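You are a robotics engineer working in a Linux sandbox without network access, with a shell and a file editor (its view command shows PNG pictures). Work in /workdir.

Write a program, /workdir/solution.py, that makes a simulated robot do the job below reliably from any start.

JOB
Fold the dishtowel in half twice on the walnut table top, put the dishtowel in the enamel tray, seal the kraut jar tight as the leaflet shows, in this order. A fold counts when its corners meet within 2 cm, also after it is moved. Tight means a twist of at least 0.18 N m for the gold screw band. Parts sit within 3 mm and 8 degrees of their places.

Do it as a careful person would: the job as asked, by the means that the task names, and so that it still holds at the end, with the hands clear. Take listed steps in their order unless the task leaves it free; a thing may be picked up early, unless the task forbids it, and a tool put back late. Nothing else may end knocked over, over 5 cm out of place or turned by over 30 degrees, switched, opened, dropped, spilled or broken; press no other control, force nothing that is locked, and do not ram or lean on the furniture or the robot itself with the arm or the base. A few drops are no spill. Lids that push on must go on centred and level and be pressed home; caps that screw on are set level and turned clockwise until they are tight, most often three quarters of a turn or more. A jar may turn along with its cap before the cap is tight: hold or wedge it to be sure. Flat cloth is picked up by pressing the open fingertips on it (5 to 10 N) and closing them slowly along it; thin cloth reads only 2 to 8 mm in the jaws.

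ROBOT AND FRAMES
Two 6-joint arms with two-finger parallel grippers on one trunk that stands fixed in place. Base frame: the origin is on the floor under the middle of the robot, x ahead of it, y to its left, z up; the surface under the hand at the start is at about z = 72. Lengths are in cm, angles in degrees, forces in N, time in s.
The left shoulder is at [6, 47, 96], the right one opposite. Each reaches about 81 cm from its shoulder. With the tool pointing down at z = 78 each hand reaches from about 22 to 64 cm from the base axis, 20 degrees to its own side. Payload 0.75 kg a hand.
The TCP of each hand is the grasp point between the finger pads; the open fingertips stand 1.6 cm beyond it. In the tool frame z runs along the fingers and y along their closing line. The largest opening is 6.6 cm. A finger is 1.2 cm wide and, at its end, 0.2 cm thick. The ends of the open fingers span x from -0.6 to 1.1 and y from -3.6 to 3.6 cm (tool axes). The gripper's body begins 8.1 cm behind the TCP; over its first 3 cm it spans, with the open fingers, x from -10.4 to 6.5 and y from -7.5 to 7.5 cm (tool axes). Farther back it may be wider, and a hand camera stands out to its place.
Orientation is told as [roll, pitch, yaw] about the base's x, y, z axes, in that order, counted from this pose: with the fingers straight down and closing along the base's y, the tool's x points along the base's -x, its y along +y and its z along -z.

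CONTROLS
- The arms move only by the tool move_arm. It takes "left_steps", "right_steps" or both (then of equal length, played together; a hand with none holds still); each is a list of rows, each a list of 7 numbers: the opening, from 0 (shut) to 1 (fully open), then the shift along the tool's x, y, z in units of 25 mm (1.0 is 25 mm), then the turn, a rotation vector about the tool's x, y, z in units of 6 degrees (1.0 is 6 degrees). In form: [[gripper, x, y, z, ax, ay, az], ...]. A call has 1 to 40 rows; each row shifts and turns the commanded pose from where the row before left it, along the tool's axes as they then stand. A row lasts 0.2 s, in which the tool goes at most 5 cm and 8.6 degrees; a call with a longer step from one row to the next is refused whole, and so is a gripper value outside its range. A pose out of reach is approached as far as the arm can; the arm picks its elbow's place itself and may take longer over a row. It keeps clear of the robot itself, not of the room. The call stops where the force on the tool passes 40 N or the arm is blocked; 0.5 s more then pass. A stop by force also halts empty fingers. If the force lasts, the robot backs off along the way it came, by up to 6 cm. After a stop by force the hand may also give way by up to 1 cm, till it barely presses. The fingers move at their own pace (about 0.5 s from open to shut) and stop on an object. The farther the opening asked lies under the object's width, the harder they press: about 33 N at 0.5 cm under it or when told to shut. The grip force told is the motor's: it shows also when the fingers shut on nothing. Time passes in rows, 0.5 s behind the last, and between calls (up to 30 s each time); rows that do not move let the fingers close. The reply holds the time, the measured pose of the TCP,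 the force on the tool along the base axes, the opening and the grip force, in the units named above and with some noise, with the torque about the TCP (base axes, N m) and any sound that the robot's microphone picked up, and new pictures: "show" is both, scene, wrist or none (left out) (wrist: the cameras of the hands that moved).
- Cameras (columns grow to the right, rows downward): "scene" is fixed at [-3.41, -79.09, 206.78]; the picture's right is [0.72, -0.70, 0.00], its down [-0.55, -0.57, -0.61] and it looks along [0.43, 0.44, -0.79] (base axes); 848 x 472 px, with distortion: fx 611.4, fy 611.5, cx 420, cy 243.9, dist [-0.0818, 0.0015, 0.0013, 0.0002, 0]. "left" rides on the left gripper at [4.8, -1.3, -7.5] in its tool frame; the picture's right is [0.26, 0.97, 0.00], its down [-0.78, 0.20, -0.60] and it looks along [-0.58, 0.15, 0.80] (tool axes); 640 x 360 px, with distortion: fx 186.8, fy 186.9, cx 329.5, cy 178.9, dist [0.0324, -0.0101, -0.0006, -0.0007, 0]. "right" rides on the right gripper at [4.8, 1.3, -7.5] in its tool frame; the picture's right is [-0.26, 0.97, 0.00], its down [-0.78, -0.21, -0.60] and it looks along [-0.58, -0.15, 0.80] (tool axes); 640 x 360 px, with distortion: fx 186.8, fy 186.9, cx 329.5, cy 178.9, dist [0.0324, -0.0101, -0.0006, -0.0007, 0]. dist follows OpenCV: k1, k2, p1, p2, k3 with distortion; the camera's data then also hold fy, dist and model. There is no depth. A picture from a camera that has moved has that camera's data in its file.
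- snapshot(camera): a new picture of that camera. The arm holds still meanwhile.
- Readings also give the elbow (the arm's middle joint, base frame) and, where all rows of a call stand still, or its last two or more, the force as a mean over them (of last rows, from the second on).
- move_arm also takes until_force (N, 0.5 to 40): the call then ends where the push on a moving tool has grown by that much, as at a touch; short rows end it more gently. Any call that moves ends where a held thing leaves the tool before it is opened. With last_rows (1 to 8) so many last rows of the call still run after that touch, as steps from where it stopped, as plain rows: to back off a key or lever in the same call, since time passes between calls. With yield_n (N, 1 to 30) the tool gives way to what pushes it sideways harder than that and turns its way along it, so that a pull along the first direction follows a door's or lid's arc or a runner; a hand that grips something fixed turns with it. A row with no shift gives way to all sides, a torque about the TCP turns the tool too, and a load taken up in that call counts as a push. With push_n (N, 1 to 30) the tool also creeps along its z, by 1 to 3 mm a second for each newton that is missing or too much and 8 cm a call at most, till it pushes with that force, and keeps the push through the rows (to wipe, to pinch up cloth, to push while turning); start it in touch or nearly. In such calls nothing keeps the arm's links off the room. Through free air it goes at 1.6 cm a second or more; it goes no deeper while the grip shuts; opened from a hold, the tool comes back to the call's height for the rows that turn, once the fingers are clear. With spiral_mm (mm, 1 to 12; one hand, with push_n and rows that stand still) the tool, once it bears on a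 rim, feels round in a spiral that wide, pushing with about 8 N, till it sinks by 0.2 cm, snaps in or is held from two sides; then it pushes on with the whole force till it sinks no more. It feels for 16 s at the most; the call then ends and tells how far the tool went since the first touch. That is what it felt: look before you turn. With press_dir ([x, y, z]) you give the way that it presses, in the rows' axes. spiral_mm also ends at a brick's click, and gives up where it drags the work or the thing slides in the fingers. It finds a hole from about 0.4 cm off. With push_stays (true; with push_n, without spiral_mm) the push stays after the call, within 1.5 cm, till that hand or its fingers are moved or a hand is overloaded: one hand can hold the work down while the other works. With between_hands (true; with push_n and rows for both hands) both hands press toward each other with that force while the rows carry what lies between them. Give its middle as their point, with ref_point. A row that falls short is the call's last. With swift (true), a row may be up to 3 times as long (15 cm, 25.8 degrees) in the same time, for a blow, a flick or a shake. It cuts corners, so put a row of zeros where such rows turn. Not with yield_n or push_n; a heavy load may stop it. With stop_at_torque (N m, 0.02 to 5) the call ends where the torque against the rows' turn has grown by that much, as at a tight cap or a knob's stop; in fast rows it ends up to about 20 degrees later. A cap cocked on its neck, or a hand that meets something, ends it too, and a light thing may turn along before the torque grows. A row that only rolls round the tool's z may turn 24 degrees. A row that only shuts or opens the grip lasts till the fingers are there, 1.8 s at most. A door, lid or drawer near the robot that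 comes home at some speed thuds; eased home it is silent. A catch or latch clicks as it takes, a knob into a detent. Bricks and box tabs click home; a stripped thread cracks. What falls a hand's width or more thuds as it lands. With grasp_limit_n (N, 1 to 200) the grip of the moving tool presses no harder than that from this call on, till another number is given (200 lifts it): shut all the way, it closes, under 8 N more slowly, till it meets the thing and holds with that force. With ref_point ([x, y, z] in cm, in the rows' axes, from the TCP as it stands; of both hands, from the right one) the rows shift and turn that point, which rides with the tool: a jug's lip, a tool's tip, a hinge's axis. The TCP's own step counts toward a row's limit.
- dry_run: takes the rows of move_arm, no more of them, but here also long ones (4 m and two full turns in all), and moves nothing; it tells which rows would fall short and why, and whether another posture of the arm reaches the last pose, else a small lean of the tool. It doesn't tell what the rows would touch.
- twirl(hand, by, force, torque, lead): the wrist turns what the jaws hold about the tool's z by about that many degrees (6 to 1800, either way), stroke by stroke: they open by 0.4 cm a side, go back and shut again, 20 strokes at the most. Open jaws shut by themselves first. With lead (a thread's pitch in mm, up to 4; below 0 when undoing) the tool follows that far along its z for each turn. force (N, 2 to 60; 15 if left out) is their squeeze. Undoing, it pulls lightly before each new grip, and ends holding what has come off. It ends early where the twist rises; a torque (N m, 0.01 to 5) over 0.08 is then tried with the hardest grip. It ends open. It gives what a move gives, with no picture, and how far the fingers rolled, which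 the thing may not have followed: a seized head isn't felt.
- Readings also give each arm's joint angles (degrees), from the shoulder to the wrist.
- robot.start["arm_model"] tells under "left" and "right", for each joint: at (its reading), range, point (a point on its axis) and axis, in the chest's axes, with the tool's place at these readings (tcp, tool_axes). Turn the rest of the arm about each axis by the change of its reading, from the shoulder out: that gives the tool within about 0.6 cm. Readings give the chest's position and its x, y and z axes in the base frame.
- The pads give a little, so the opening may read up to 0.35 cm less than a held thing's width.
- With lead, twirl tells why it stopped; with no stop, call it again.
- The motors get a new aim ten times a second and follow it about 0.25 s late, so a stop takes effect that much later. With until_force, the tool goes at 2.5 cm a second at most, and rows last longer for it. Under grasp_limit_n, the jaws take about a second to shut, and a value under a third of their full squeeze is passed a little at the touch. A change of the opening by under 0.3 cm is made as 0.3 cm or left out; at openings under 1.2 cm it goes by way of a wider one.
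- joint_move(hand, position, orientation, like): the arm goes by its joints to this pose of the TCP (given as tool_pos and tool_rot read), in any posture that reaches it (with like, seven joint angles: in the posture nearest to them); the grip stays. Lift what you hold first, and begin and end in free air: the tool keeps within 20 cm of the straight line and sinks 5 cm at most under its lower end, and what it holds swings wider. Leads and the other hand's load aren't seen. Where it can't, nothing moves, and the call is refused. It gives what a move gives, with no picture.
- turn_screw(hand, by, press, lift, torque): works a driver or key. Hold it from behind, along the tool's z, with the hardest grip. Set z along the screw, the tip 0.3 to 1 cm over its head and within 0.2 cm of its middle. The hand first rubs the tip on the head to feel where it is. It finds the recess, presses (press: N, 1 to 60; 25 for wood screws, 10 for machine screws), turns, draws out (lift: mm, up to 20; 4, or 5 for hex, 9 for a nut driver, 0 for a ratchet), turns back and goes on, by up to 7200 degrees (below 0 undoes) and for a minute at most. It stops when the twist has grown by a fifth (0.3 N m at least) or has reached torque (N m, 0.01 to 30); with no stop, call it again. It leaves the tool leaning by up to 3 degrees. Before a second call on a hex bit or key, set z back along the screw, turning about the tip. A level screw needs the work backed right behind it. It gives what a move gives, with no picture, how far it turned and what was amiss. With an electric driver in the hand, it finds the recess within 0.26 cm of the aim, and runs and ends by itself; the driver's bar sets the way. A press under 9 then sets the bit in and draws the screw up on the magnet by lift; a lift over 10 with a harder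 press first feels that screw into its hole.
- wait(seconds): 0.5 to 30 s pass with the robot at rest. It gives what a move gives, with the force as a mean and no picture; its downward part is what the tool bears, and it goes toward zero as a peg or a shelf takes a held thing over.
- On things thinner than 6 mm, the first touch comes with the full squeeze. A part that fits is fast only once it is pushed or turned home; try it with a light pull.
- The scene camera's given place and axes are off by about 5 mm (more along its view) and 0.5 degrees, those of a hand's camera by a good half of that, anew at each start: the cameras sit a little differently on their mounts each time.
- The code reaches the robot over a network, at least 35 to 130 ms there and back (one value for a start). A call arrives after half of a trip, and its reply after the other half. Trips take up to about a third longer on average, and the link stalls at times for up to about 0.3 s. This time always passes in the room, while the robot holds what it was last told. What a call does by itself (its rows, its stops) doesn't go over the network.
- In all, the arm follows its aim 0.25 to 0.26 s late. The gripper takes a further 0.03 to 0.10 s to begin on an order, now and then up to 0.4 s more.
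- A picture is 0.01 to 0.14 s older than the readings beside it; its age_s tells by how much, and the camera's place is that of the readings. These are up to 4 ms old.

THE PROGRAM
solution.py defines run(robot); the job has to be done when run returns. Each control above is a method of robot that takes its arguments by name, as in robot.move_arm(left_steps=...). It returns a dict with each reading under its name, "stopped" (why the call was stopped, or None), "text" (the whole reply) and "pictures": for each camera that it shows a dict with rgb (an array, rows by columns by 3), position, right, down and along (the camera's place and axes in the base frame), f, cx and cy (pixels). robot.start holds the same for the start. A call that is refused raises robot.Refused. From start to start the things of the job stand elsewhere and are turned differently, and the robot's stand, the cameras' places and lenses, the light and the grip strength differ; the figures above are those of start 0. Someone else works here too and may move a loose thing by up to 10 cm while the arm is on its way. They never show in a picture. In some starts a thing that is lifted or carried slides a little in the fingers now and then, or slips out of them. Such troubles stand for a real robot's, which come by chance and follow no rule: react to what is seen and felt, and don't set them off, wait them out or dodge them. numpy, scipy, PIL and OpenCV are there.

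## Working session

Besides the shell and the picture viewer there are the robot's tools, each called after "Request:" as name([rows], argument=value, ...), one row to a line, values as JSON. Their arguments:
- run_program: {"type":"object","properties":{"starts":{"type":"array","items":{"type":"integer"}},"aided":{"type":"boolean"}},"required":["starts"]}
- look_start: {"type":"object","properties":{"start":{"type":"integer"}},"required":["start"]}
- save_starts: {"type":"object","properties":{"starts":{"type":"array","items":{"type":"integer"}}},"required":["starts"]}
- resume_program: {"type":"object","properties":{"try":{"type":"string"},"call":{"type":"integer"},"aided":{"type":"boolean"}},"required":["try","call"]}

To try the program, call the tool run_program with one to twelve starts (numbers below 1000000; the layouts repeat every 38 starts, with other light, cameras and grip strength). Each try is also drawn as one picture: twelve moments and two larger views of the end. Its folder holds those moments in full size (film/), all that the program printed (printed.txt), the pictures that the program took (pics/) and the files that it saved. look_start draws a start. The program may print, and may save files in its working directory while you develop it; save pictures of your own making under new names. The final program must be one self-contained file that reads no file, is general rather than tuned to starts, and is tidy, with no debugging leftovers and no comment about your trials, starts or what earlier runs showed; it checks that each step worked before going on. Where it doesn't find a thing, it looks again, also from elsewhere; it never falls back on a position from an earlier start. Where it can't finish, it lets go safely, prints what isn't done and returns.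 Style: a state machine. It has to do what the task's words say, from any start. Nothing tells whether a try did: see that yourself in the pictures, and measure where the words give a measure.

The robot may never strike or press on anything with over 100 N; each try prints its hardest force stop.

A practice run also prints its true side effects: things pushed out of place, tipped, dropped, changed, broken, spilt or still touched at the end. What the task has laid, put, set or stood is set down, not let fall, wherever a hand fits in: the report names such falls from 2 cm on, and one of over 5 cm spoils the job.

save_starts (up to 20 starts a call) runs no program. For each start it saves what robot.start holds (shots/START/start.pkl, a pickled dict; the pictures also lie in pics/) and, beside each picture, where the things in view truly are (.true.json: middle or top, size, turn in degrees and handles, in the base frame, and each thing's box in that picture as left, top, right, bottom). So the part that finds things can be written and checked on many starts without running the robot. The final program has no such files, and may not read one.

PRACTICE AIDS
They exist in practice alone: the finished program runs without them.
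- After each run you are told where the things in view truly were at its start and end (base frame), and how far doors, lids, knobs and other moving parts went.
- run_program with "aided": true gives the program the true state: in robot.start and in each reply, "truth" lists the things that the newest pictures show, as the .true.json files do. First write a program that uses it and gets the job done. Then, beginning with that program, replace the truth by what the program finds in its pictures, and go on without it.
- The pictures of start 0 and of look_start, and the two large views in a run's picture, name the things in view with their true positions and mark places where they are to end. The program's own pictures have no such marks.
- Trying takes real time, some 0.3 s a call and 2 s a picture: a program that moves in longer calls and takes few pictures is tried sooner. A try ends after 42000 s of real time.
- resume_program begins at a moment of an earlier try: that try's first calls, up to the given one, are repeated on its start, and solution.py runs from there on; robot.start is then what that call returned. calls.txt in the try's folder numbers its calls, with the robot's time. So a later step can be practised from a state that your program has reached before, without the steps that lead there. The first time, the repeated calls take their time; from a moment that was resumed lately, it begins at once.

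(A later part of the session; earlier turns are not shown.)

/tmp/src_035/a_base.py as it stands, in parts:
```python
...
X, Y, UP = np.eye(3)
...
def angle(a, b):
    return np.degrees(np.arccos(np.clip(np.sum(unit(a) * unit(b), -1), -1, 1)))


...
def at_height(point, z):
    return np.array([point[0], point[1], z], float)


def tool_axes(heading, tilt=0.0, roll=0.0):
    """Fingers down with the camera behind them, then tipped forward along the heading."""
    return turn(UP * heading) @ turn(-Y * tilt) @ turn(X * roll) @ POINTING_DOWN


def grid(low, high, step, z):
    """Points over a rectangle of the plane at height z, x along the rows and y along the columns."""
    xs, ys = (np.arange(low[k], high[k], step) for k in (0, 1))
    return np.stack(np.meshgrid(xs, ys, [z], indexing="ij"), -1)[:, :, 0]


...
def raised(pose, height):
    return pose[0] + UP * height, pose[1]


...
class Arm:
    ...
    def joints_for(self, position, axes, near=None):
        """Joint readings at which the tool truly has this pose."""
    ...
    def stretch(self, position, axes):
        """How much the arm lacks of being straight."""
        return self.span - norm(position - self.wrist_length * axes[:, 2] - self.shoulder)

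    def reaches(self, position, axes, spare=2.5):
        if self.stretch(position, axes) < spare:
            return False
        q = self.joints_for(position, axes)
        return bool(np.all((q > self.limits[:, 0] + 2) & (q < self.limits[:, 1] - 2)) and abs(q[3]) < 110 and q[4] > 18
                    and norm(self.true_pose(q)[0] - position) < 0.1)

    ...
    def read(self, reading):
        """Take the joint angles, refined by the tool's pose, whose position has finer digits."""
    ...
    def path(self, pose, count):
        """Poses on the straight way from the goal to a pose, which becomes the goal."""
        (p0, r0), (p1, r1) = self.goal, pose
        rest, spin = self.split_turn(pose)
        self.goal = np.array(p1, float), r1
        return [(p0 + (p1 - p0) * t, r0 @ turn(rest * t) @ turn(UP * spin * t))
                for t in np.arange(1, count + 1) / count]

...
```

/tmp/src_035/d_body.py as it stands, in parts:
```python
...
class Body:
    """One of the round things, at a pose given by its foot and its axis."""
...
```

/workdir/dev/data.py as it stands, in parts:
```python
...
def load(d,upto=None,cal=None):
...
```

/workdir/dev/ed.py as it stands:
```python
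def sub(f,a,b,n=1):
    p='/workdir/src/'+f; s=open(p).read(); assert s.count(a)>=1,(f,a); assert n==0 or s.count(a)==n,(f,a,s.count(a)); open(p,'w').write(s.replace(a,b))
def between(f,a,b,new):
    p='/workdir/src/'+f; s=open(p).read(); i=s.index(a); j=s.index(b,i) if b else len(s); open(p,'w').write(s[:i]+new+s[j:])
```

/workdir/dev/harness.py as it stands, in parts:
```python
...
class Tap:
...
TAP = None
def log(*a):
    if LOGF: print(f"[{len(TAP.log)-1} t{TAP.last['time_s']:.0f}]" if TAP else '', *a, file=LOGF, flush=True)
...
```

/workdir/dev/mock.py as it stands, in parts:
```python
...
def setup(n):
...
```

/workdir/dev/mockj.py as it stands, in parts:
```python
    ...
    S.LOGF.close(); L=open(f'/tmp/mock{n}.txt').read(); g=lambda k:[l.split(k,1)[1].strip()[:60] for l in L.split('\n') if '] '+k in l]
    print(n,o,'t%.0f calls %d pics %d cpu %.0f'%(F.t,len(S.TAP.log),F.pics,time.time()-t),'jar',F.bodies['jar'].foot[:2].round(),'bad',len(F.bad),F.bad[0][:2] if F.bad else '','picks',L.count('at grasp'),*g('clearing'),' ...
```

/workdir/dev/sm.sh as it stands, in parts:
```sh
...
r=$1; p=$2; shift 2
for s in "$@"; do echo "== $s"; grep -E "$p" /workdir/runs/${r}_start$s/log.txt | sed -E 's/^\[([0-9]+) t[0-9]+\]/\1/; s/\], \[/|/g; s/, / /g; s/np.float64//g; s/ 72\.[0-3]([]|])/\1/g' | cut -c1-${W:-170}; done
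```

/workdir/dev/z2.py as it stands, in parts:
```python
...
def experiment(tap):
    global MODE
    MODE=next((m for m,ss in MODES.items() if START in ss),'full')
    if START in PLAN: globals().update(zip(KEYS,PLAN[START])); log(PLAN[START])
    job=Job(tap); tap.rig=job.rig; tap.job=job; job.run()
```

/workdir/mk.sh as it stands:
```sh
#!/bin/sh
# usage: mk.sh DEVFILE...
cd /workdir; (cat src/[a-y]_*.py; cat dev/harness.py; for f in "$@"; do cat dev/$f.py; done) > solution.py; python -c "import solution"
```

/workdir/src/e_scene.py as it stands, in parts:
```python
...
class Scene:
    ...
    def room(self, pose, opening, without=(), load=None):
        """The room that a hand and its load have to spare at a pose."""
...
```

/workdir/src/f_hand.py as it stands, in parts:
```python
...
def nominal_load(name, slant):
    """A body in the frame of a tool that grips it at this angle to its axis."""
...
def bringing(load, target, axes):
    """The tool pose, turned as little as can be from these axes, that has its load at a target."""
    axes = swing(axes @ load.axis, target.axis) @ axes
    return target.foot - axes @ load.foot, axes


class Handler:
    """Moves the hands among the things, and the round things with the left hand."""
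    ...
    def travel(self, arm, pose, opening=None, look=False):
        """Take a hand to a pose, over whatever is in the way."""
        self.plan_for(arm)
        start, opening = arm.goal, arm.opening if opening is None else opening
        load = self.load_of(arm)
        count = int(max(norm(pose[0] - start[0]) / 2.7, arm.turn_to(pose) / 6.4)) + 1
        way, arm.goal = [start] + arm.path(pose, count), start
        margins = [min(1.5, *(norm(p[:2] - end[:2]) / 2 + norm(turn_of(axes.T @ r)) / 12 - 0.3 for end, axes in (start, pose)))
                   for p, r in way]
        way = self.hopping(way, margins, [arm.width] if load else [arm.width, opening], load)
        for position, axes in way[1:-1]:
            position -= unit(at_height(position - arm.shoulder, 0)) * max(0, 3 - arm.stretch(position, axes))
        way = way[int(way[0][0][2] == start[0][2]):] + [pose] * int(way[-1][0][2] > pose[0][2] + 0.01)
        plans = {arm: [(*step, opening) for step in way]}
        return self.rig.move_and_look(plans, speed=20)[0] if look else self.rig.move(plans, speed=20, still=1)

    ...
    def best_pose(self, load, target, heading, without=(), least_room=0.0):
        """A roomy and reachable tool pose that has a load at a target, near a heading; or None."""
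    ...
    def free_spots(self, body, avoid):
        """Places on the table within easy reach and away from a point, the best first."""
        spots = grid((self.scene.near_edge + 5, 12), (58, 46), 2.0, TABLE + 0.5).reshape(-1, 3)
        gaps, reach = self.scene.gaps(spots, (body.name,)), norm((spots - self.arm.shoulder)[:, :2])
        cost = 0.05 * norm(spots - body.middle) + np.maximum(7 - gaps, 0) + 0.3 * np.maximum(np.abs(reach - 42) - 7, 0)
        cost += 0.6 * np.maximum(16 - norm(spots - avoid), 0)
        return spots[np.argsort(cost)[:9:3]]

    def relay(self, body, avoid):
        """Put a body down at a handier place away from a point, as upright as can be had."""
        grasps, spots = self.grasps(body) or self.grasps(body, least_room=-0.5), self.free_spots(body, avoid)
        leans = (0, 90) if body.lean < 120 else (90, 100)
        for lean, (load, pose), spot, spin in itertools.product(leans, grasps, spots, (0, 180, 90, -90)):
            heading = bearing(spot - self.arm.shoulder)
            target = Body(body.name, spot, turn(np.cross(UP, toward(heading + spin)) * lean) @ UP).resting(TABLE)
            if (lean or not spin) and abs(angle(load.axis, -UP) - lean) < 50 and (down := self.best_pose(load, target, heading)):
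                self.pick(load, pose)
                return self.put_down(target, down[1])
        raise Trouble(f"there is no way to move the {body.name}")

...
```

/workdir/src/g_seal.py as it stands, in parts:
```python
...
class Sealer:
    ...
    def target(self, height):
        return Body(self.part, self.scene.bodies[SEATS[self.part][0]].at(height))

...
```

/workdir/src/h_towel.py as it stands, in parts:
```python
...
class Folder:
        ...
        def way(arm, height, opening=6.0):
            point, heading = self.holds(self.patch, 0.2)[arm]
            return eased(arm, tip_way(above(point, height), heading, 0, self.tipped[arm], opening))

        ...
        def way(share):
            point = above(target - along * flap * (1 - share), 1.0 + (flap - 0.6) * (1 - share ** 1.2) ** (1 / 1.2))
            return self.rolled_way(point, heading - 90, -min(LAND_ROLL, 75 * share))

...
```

```bash
cd /workdir/dev; sed -i '53s/$/; Body.merits=lambda *a,**k:np.ones(1)/' mock.py; OMP_NUM_THREADS=1 timeout 500 python3 mockj.py "[0,1,11,7,29]" 2>&1 | cut -c1-260
```

```text
0 UNDONE t412 calls 229 pics 60 cpu 8 jar [41. 12.] bad 0  picks 12 | [-2.  2.] [0, 0] [38.5  -6.18] 90 3.3 8 | 136 32 -20 38 {'screw the band is not in the fingers'}
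1 UNDONE t438 calls 243 pics 65 cpu 8 jar [36.  6.] bad 0  picks 13 chamber 0.5 | [-2.  0.] [0, 0] [37.   -7.18] 90 1.8 8 | 87 32 0 42 {'screw the band is not in the fingers'}
11 UNDONE t456 calls 254 pics 70 cpu 12 jar [35.  7.] bad 0  picks 14 chamber 0.3 bung 0.7 | [0. 0.] [0, 0] [32.5  -5.18] 90 4.0 2 | 116 32 0 42 {'screw the band is not in the fingers'}
7 UNDONE t428 calls 239 pics 65 cpu 10 jar [42. 13.] bad 0  picks 13 | [0. 0.] [0, 0] [32.5  -2.88] 90 2.3 11 | 133 30 -40 36 {'screw the band is not in the fingers'}
29 UNDONE t642 calls 400 pics 147 cpu 41 jar [41. 16.] bad 0  picks 24 chamber 0.0 bung 0.1 | [0. 0.] [0, 0] [31.    4.82] 90 3.2 32 | 80 31 40 10 {'fetch the band cannot be taken as it lies'}
```

```bash
cd /workdir/dev; sed -n 12,52p mock.py | cut -c1-250; grep -n "twist\|let go\|TROUBLE" /tmp/mock0.txt | cut -c1-150 | tail -22 | head -16; grep "band" /tmp/mock29.txt | cut -c1-130 | head
```

```text
    class Refused(Exception): pass
    def __init__(s,n):
        s.start=pickle.load(open(f'/workdir/shots/{n}/start.pkl','rb')); s.T=truth(n); s.start['truth']=list(s.T.values())
        s.arms=[Arm(k,s.start) for k in('left','right')]; s.t=0; s.pics=0; s.bad=[]; s.hold=None; s.minroom=(9,); s.bodies={}
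        for k in ['jar']+PARTS:
            t=s.T[NAMES[k]]; ax=turn(UP*t['yaw']*1.7)@turn(X*t['tilt']*(t['tilt']>5))@UP; b=Body(k,np.zeros(3),ax); s.bodies[k]=b.moved(np.array(t['centre'])-b.middle).resting(t['foot_top_z'][0] if t['tilt']<30 else 72)
    def reply(s,show=()):
        r={'time_s':s.t,'stopped':None,'pictures':{}}
        for a in s.arms:
            p,R,_=a.forward(a.q); M=R@POINTING_DOWN; q=np.zeros(7); q[JOINTS]=a.q; n=a.name
            r|={n+'_tool_pos':p,n+'_tool_rot':np.degrees([np.arctan2(M[2,1],M[2,2]),-np.arcsin(M[2,0]),np.arctan2(M[1,0],M[0,0])]),n+'_joint angles':q,n+'_gripper_width':a.width,n+'_wrist_force':np.zeros(3),n+'_wrist_torque':np.zeros(3)}
            if n in show: r['pictures'][n]=s.start['pictures'][n]; s.pics+=1
        return r
    def snapshot(s,camera): return s.reply([camera])
    def move_arm(s,show=None,**k):
        moved=[a for a in s.arms if a.name+'_steps' in k]
        for a in moved:
            b=getattr(S.TAP.rig,a.name); rows=k[a.name+'_steps']; assert len(rows)<=40
            for row in rows:
                p,R=a.command; a.command=p+R@np.array(row[1:4])*2.5,R@turn(np.array(row[4:])*6)
                q=a.inverse(*a.command,a.q)
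                if np.any(q<a.limits[:,0])or np.any(q>a.limits[:,1]) or norm(a.forward(q)[0]-a.command[0])>.1: s.bad.append((len(S.TAP.log),a.name,q.round(),a.command[0].round()))
                a.q=q
                if s.scene and a.name=='left' and not b.push.any():
                    rm=s.scene.room(a.forward(q-b.dead_band(q)[0])[:2],a.width,('peg','jar','neck',s.last))
                    if rm<s.minroom[0]-.1:
                        P=a.forward(q-b.dead_band(q)[0]); P=hand_points(round(a.width,1))[0]@P[1].T+P[0]; al={k:v for k,v in (s.scene.bodies|s.scene.boxes).items() if k not in('peg','jar','neck',s.last)}
                        s.minroom=(float(round(rm,1)),len(S.TAP.log),min(al,key=lambda k:al[k].distance(P).min()),s.last)
            a.q=b.joints_for(*b.goal,a.q); w=rows[-1][0]*JAWS
            if a.name=='left':
                tip=a.pose[0]+a.pose[1][:,2]
                if w<.01 and not s.hold:
                    n=min(s.bodies,key=lambda n:s.bodies[n].distance(tip)); s.hold=s.bodies[n].seen_from(a.pose); s.last=n
                if s.hold:
                    s.bodies[s.hold.name]=s.hold.carried(a.pose)
                    if w>2*GRIPS[s.hold.name][0]: s.hold=None
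                    else: w=2*GRIPS[s.hold.name][0]
            a.width=w if w or a.name=='left' else .3
        s.t+=.2*len(rows)+.6
        return s.reply([a.name for a in moved] if show else ())
def same(b,*a,**k): b.merit=1.; return b
64:[86 t202] let go [-19.3  16.1] z0.0 T0
81:[108 t244] let go [ 0.7 16.2] z2.2 T0
99:[131 t279] let go [-17.    2.5] z0.0 T0
119:[153 t318] twist 110 6 43 -0.0 -0.5 0.0 0.0 62.0 87.0 [-14.2  30.8] z0.0 T0
120:[155 t321] twist 110 6 -67 0.0 -0.7 0.0 0.0 62.0 87.0 [-14.2  30.8] z0.0 T0
121:[157 t324] twist 93 6 -160 0.0 -0.9 0.0 0.0 62.0 87.0 [-14.2  30.8] z0.0 T0
122:[161 t329] let go [-14.2  30.8] z0.0 T0
127:[168 t340] twist 60 6 95 -0.0 -0.72 0.0 0.0 62.0 87.0 [-14.2  30.8] z0.0 T0
128:[170 t343] twist 60 6 35 0.0 -0.92 0.0 0.0 62.0 87.0 [-14.2  30.8] z0.0 T0
129:[172 t345] twist 60 6 -25 0.0 -1.12 0.0 0.0 62.0 87.0 [-14.2  30.8] z0.0 T0
131:[174 t347] twist 60 6 -85 0.0 -1.32 0.0 0.0 62.0 87.0 [-14.2  30.8] z0.0 T0
132:[178 t352] let go [-14.2  30.8] z0.0 T0
137:[186 t364] TROUBLE screw the band is not in the fingers
143:[194 t373] TROUBLE screw the band is not in the fingers
149:[202 t382] TROUBLE screw the band is not in the fingers
155:[210 t391] TROUBLE screw the band is not in the fingers
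[9 t25] band [27.  51.9 73. ] lean 0 m0.00 err [0.   0.   0.05] T0
[164 t335] inspected band [27.  51.9 73. ] lean 0 m0.00 err [0.   0.   0.05] T0
[165 t338] low look band [27.  51.9 73. ] lean 0 m1.00 err [0.   0.   0.05] T0
[169 t343] load [-0.17 -0.    2.44] [ 0.09  0.   -1.  ] merit 1.0 w 5.76 band [27.  51.9 74.7] lean 0 m1.00 err [-0.    0.    1.85
[170 t347] load [-0.17 -0.    2.44] [ 0.09  0.   -1.  ] merit 1.0 w 5.76 band [24.5 16.  74.5] lean 0 m1.00 err [ -2.5  -35.9    1
[177 t356] inspected band [24.5 16.  72.9] lean 0 m0.00 err [ -2.5  -35.9   -0.05] T0
[178 t357] low look band [24.5 16.  72.9] lean 0 m1.00 err [ -2.5  -35.9   -0.05] T0
[182 t362] load [-0.17  0.    2.44] [ 0.09 -0.   -1.  ] merit 1.0 w 5.76 band [24.5 16.  74.7] lean 0 m1.00 err [ -2.5  -35.9    1
[183 t363] load [-0.17  0.    2.44] [ 0.09 -0.   -1.  ] merit 1.0 w 5.76 band [24.5 16.  74.5] lean 0 m1.00 err [ -2.5  -35.9    1
[190 t372] inspected band [24.5 16.  72.9] lean 0 m0.00 err [ -2.5  -35.9   -0.05] T0
```

```bash
cd /workdir/dev; sed -i 's/^    if .stop_at_torque. in k and/    if s.bodies["band"].foot[2]>80 and not s.hold: s.bodies["band"]=Body("band",at_height(s.bodies["band"].foot,82.6))\n&/' mockj.py; cat > /tmp/dbg.py <<'E'
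exec(open('/workdir/dev/mockj.py').read().split('for n in eval')[0])
_g=Handler.grasps
def grasps(h,body,*a,**k):
    r=_g(h,body,*a,**k)
    if body.name=='band' and a: 
        print('grasps',body.foot.round(1),a,len(r)); se=S.TAP.job.sealer; load=nominal_load('band',0); print(load.foot,load.axis)
        for spin in range(0,360,60):
            for tg in (body,se.target(.9)):
                pose=bringing(load,tg,tool_axes(spin)); print(spin,round(h.scene.room(pose,6.6,('band',*se.stack)),1),h.arm.reaches(*pose),h.arm.reaches(*raised(pose,4)),end=' | ')
            print()
        sys.exit()
    return r
Handler.grasps=grasps
n=29; F=setup(n); S.START=n; S.LOGF=open(f'/tmp/mock{n}.txt','w'); S.TAP=S.Tap(F); S.experiment(S.TAP)
E
cp /tmp/dbg.py dbg.py; OMP_NUM_THREADS=1 python3 dbg.py
```

```text
grasps [27.  51.9 72. ] (0, ()) 0
[0.  0.  2.4] [ 0.  0. -1.]
0 2.0 False True | 0 11.2 True True | 
60 0.3 False True | 60 11.2 True True | 
120 0.3 False True | 120 11.2 True True | 
180 -0.9 False True | 180 11.2 True True | 
240 0.3 False True | 240 10.7 True True | 
300 0.3 False True | 300 11.2 True True | 
```

```bash
cd /workdir/dev; sed -i "s/if body.name=='band' and a: /if body.name=='band' and a and body.foot[1]<30: /" dbg.py; OMP_NUM_THREADS=1 python3 dbg.py
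```

```text
grasps [24.5 16.  71.9] (0, ()) 0
[0.  0.  2.4] [ 0.  0. -1.]
0 -0.5 True True | 0 11.2 True True | 
60 -1.5 True True | 60 11.2 True True | 
120 -1.5 False False | 120 11.2 True True | 
180 -1.0 True True | 180 11.2 True True | 
240 -1.5 True True | 240 10.7 True True | 
300 -1.5 True True | 300 11.2 True True | 
```

```bash
cd /workdir; python3 - <<'E'
exec(open('/workdir/dev/ed.py').read())
sub('f_hand.py','spots = grid((self.scene.near_edge + 5, 12), (58, 46)','spots = grid((max(self.scene.near_edge + 5, 28), 12), (58, 46)')
E
./mk.sh z2 p1; cd dev; OMP_NUM_THREADS=1 timeout 500 python3 mockj.py "[0,1,11,7,29]" 2>&1 | cut -c1-200
```

```text
0 ok t556 calls 309 pics 100 cpu 16 jar [41. 12.] bad 0  picks 11 | [-2.  2.] [0, 0] [38.5  -6.18] 90 3.3 8 | 136 32 -20 38 
1 ok t626 calls 336 pics 110 cpu 14 jar [36.  6.] bad 0  picks 13 chamber 0.5 | [-2.  0.] [0, 0] [37.   -7.18] 90 1.8 8 | 87 32 0 42 
11 ok t654 calls 349 pics 115 cpu 21 jar [35.  7.] bad 542 (243, 'left') picks 14 chamber 0.3 chamber 0.5 bung 0.7 | [0. 0.] [0, 0] [32.5  -5.18] 90 3.5 2 | 116 32 0 42 
7 ok t620 calls 333 pics 110 cpu 16 jar [42. 13.] bad 0  picks 13 | [0. 0.] [0, 0] [32.5  -2.88] 90 2.3 11 | 133 30 -40 36 
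29 ok t629 calls 347 pics 115 cpu 21 jar [41. 16.] bad 0  picks 14 chamber 0.0 bung 0.1 | [0. 0.] [0, 0] [31.    4.82] 90 3.2 32 | 80 31 40 10 
```

```bash
cd /workdir/dev; sed -i 's/F.bad\[0\]\[:2\]/F.bad[0]/' mockj.py; OMP_NUM_THREADS=1 timeout 500 python3 mockj.py "[11]" 2>&1 | cut -c1-260; awk -F'[][ ]' '$2>=225 && $2<=250' /tmp/mock11.txt | cut -c1-150
```

```text
11 ok t654 calls 349 pics 115 cpu 19 jar [35.  7.] bad 542 (243, 'left', array([ 42.,  22., 145., 180.,  48., 119.]), array([36., 20., 82.])) picks 14 chamber 0.3 chamber 0.5 bung 0.7 | [0. 0.] [0, 0] [32.5  -5.18] 90 3.5 2 | 116 32 0 42 
[228 t446] let go [-13.8  20.7] z0.0 T0
[228 t446] STATE finish
[232 t455] locate [0. 0. 0.] 1.0 jar [34.8  7.3 77.7] lean 0 m0.00 err [-15.37 -15.67   0.05] T0
[233 t455] side [0. 0. 0.] 1.0
[233 t455] examined [0. 0. 0.] band [34.8  7.3 83.3] lean 0 m1.00 err [ -1.57 -36.37  10.45] T0 [-13.8  20.7] z0.0 T0
[233 t455] STATE fetch
[236 t464] inspected bung [42.2 38.9 73. ] lean 90 m0.00 err [ 9.53 22.42  0.1 ] T65
[237 t468] low look bung [42.2 38.9 73. ] lean 90 m1.00 err [ 9.53 22.42  0.1 ] T65
[239 t471] at grasp 0.0 [ 1.53 -0.    2.17] [0. 0. 0.]
[240 t472] gripped 2.2
[241 t473] load [1.53 0.   2.17] [-0.77 -0.   -0.64] merit 1.0 w 2.2 bung [42.2 38.9 74.8] lean 90 m1.00 err [ 9.53 22.42  1.9 ] T65
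[243 t483] STATE line_up
[246 t486] side [0. 0. 0.] 1.0
[246 t486] still there [0. 0. 0.] 1.0 [0. 0. 0.]
[246 t486] load [1.53 0.   2.17] [-0.77 -0.   -0.64] merit 1.0 w 2.2 bung [34.8  7.3 86.9] lean 0 m1.00 err [ 2.13 -9.17 14.  ] T65
[247 t487] STATE insert
[247 t487] over [-0.    0.    0.25] [0. 0. 0.] [-17.5  -6.5] z-0.7 T65
[248 t489] down [-0.    0.   -0.25] [0. 0. 0.] [-17.5  -6.5] z-0.7 T65
[249 t490] sunk [-0.   0.  -0.6] [0. 0. 0.] [-17.5  -6.5] z-0.7 T65
```

```bash
cd /workdir; python3 - <<'E'
exec(open('/workdir/dev/ed.py').read())
sub('f_hand.py','''        way, arm.goal = [start] + arm.path(pose, count), start
''','''        way, arm.goal = [start] + arm.path(pose, count), start
        if not all(arm.reaches(*step) for step in way[1:-1] if arm.stretch(*step) > 3):
            way[1:-1] = map(arm.true_pose, np.linspace(arm.joints_for(*start, arm.q), arm.joints_for(*pose), count + 1)[1:-1])
            log('by joints') #DEV
''')
E
./mk.sh z2 p1; cd dev; (OMP_NUM_THREADS=1 timeout 560 python3 mockj.py "[11,0,1,2,3,4,5,6,7,8,9,10,12,13,14,15,16,17,18]" > /tmp/m1.txt 2>&1 &  OMP_NUM_THREADS=1 timeout 560 python3 mockj.py "range(19,38)" > /tmp/m2.txt 2>&1; wait); cat /tmp/m1.txt /tmp/m2.txt | cut -d'|' -f1 | cut -c1-170; grep -c "by joints" /tmp/mock[0-9].txt /tmp/mock[1-3][0-9].txt | cut -d: -f2 | tr '\n' ' '
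```

```text
11 ok t654 calls 349 pics 115 cpu 20 jar [35.  7.] bad 0  picks 14 chamber 0.3 chamber 0.5 bung 0.7 
0 ok t556 calls 309 pics 100 cpu 16 jar [41. 12.] bad 0  picks 11 
1 ok t626 calls 336 pics 110 cpu 14 jar [36.  6.] bad 0  picks 13 chamber 0.5 
2 ok t556 calls 306 pics 100 cpu 16 jar [31.  4.] bad 0  picks 11 
3 ok t593 calls 332 pics 110 cpu 18 jar [41. 16.] bad 0  picks 13 
4 ok t559 calls 306 pics 100 cpu 16 jar [40. 11.] bad 0  picks 11 
5 ok t585 calls 319 pics 105 cpu 17 jar [39. 11.] bad 0  picks 12 
6 ok t557 calls 306 pics 100 cpu 16 jar [36.  8.] bad 0  picks 11 
7 ok t620 calls 333 pics 110 cpu 16 jar [42. 13.] bad 0  picks 13 
8 ok t564 calls 309 pics 100 cpu 15 jar [31.  3.] bad 0  picks 11 
9 ok t570 calls 320 pics 105 cpu 22 jar [43. 15.] bad 0  picks 12 bung 0.1 
10 ok t566 calls 309 pics 100 cpu 17 jar [31.  3.] bad 0  picks 11 
12 ok t569 calls 308 pics 100 cpu 16 jar [39. 17.] bad 0  picks 11 
13 ok t597 calls 328 pics 109 cpu 17 jar [35.  7.] bad 0  picks 12 bung 0.5 
14 ok t577 calls 319 pics 105 cpu 16 jar [40. 11.] bad 0  picks 12 
15 ok t653 calls 349 pics 115 cpu 18 jar [36.  4.] bad 0  picks 14 lid 1.3 
16 ok t570 calls 319 pics 105 cpu 18 jar [43. 14.] bad 0  picks 12 
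17 ok t555 calls 306 pics 100 cpu 16 jar [39. 10.] bad 0  picks 11 
18 ok t619 calls 336 pics 110 cpu 19 jar [43. 15.] bad 0  picks 13 
19 ok t556 calls 306 pics 100 cpu 15 jar [39. 10.] bad 0  picks 11 
20 ok t560 calls 306 pics 100 cpu 15 jar [43. 15.] bad 0  picks 11 
21 ok t592 calls 333 pics 110 cpu 17 jar [36.  8.] bad 0  picks 13 weight 1.7 
22 ok t584 calls 323 pics 105 cpu 17 jar [37.  9.] bad 0  picks 12 bung 0.1 
23 ok t554 calls 306 pics 100 cpu 15 jar [40. 11.] bad 0  picks 11 
24 ok t564 calls 306 pics 100 cpu 15 jar [41. 12.] bad 0  picks 11 
25 ok t558 calls 306 pics 100 cpu 14 jar [40. 11.] bad 0  picks 11 
26 ok t581 calls 323 pics 105 cpu 17 jar [31.  2.] bad 0  picks 12 bung 0.8 
27 ok t584 calls 322 pics 105 cpu 18 jar [35.  8.] bad 0  picks 12 
28 ok t562 calls 309 pics 100 cpu 16 jar [36.  6.] bad 0  picks 11 
29 ok t629 calls 347 pics 115 cpu 22 jar [41. 16.] bad 0  picks 14 chamber 0.0 bung 0.1 
30 ok t574 calls 319 pics 105 cpu 19 jar [37.  9.] bad 0  picks 12 
31 ok t591 calls 323 pics 105 cpu 16 jar [33.  6.] bad 0  picks 12 bell 0.0 
32 ok t589 calls 323 pics 105 cpu 17 jar [31.  1.] bad 0  picks 12 bung 0.2 
33 UNDONE t858 calls 391 pics 146 cpu 31 jar [40. 11.] bad 0  picks 23 band 0.3 band 0.3 
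34 ok t591 calls 322 pics 105 cpu 15 jar [36.  4.] bad 0  picks 12 
35 ok t560 calls 306 pics 100 cpu 15 jar [31.  1.] bad 0  picks 11 
36 ok t571 calls 319 pics 105 cpu 19 jar [42. 13.] bad 0  picks 12 
37 ok t609 calls 333 pics 110 cpu 21 jar [43. 15.] bad 0  picks 13 bung 0.2 
0 0 0 0 0 1 0 0 0 0 0 1 0 0 0 0 1 0 0 0 0 0 0 0 0 0 0 0 0 0 0 0 0 0 0 0 0 0 
```

```bash
cd /workdir/dev; grep "^33" /tmp/m2.txt; grep "band\|TROUBLE" /tmp/mock33.txt | cut -c1-130 | grep -v "load\|low" | head -12; sed -i "s/n=29/n=33/; s/ and body.foot\[1\]<30//" dbg.py;  OMP_NUM_THREADS=1 python3 dbg.py
```

```text
33 UNDONE t858 calls 391 pics 146 cpu 31 jar [40. 11.] bad 0  picks 23 band 0.3 band 0.3 | [0. 0.] [0, 0] [34.   -3.93] 90 3.8 5 | 137 32 -20 38 {'fetch the band cannot be taken as it lies', 'make_room there is no way to move the band'}
[9 t24] band [65.3 21.7 73. ] lean 0 m0.00 err [0.   0.   0.05] T0
[9 t24] clearing band 0.3
[12 t32] TROUBLE make_room there is no way to move the band
[12 t32] clearing band 0.3
[15 t37] TROUBLE make_room there is no way to move the band
[155 t318] inspected band [65.3 21.7 73. ] lean 0 m0.00 err [0.   0.   0.05] T0
[168 t343] inspected band [46.4 33.7 74.8] lean 90 m0.00 err [-18.9   12.     1.88] T0
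[181 t374] inspected band [46.4 33.7 74.8] lean 90 m0.00 err [-18.9   12.     1.88] T0
[192 t393] TROUBLE fetch the band cannot be taken as it lies
[194 t405] inspected band [46.4 33.7 74.8] lean 90 m0.00 err [-18.9   12.     1.88] T0
[207 t436] inspected band [46.4 33.7 74.8] lean 90 m0.00 err [-18.9   12.     1.88] T0
[220 t466] inspected band [46.4 33.7 74.8] lean 90 m0.00 err [-18.9   12.     1.88] T0
grasps [65.3 21.7 72. ] (0, ()) 0
[0.  0.  2.4] [ 0.  0. -1.]
0 -1.5 False False | 0 11.2 True True | 
60 -1.5 False False | 60 11.2 True True | 
120 -1.5 False False | 120 11.2 True True | 
180 -1.4 False False | 180 11.2 True True | 
240 -1.5 False False | 240 10.6 True True | 
300 -1.5 False False | 300 11.2 True True | 
```

```bash
cd /workdir/dev; cat > dbg.py <<'E'
exec(open('/workdir/dev/mockj.py').read().split('for n in eval')[0])
_r=Handler.relay; c=[0]
def relay(h,body,avoid):
    if body.name=='band':
        c[0]+=1; print('relay',body.foot.round(1),body.axis.round(1),h.free_spots(body,avoid).tolist())
        for lr in (0,-.5,-1):
            G=h.grasps(body,least_room=lr); print(lr,[(round(angle(l.axis,-UP)*np.sign(l.axis[0])),round(h.scene.room(p,6.6,('band',)),1),bool(h.best_pose(l,Body('band',at_height(h.free_spots(body,avoid)[0],72)),0))) for l,p in G])
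        if c[0]==4: sys.exit()
    return _r(h,body,avoid)
Handler.relay=relay
n=33; F=setup(n); S.START=n; S.LOGF=open(f'/tmp/mock{n}.txt','w'); S.TAP=S.Tap(F); S.experiment(S.TAP)
E
OMP_NUM_THREADS=1 python3 dbg.py | sed 's/np.float64//g' | cut -c1-400
```

```text
relay [65.3 21.7 72. ] [0. 0. 1.] [[49.5, 38.0, 72.5], [47.5, 34.0, 72.5], [51.5, 32.0, 72.5]]
0 []
-0.5 []
-1 []
relay [65.3 21.7 72. ] [0. 0. 1.] [[49.5, 38.0, 72.5], [47.5, 34.0, 72.5], [51.5, 32.0, 72.5]]
0 []
-0.5 []
-1 []
relay [65.3 21.7 72. ] [0. 0. 1.] [[45.5, 34.0, 72.5], [37.5, 32.0, 72.5], [35.5, 28.0, 72.5]]
0 [(-50, (0.0), True)]
-0.5 [(30, (-0.2), True), (-30, (-0.2), True), (35, (-0.2), True), (-35, (-0.2), True), (25, (-0.2), True), (-25, (-0.2), True), (40, (-0.1), True), (-40, (-0.1), True), (45, (-0.4), False), (-45, (-0.0), True), (-50, (0.0), True)]
-1 [(30, (-0.2), True), (-30, (-0.2), True), (35, (-0.2), True), (-35, (-0.2), True), (25, (-0.2), True), (-25, (-0.2), True), (20, (-0.8), True), (-20, (-0.8), True), (40, (-0.1), True), (-40, (-0.1), True), (45, (-0.4), False), (-45, (-0.0), True), (-50, (0.0), True)]
relay [45.5 34.  74.8] [ 0.9 -0.3  0. ] [[45.5, 34.0, 72.5], [35.5, 30.0, 72.5], [47.5, 32.0, 72.5]]
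0 [(60, (1.1), False), (-60, (1.1), False), (50, (0.1), False), (-50, (0.1), True), (70, (0.9), False), (-70, (2.1), False), (80, (2.0), False), (-80, (2.8), False), (90, (3.0), False), (-90, (2.8), False), (100, (3.0), False), (-100, (2.8), False), (110, (2.5), False), (-110, (2.8), False)]
-0.5 [(60, (1.1), False), (-60, (1.1), False), (50, (0.1), False), (-50, (0.1), True), (70, (0.9), False), (-70, (2.1), False), (80, (2.0), False), (-80, (2.8), False), (90, (3.0), False), (-90, (2.8), False), (100, (3.0), False), (-100, (2.8), False), (110, (2.5), False), (-110, (2.8), False)]
-1 [(60, (1.1), False), (-60, (1.1), False), (50, (0.1), False), (-50, (0.1), True), (70, (0.9), False), (-70, (2.1), False), (80, (2.0), False), (-80, (2.8), False), (90, (3.0), False), (-90, (2.8), False), (100, (3.0), False), (-100, (2.8), False), (110, (2.5), False), (-110, (2.8), False)]
```

```bash
cd /workdir; python3 - <<'E'
exec(open('/workdir/dev/ed.py').read())
sub('f_hand.py','abs(angle(load.axis, -UP) - lean) < 50 and','abs(angle(load.axis, -UP) - lean) < 51 and')
E
./mk.sh z2 p1; cd dev; (OMP_NUM_THREADS=1 timeout 560 python3 mockj.py "[33,1,7]" > /tmp/m1.txt 2>&1 &  OMP_NUM_THREADS=1 timeout 560 python3 mockj.py "[15,11,18]" > /tmp/m2.txt 2>&1; wait); cat /tmp/m1.txt /tmp/m2.txt | cut -d'|' -f1 | cut -c1-170; cat p1.py
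```

```text
33 ok t616 calls 338 pics 114 cpu 21 jar [40. 11.] bad 0  picks 13 band 0.3 band 0.3 
1 ok t626 calls 336 pics 110 cpu 15 jar [36.  6.] bad 0  picks 13 chamber 0.5 
7 ok t620 calls 333 pics 110 cpu 17 jar [42. 13.] bad 0  picks 13 
15 ok t653 calls 349 pics 115 cpu 19 jar [36.  4.] bad 0  picks 14 lid 1.3 
11 ok t618 calls 335 pics 110 cpu 21 jar [35.  7.] bad 0  picks 13 chamber 0.3 bung 0.7 
18 ok t619 calls 336 pics 110 cpu 20 jar [43. 15.] bad 0  picks 13 
MODES=dict(cloth=[2,5,8,14],seal=[3,7]); FRESH=[]; LOOK=[13]; KEYS=[]; PLAN={}
```

```bash
cd /workdir; echo "MODES={}; FRESH=range(1000); LOOK=[]; KEYS=[]; PLAN={}" > dev/p1.py; ./mk.sh z2 p1; df -h . | tail -1; du -sh runs
```

```text
/dev/vda        252G   11G   71G  13% /
8.9G	runs
```

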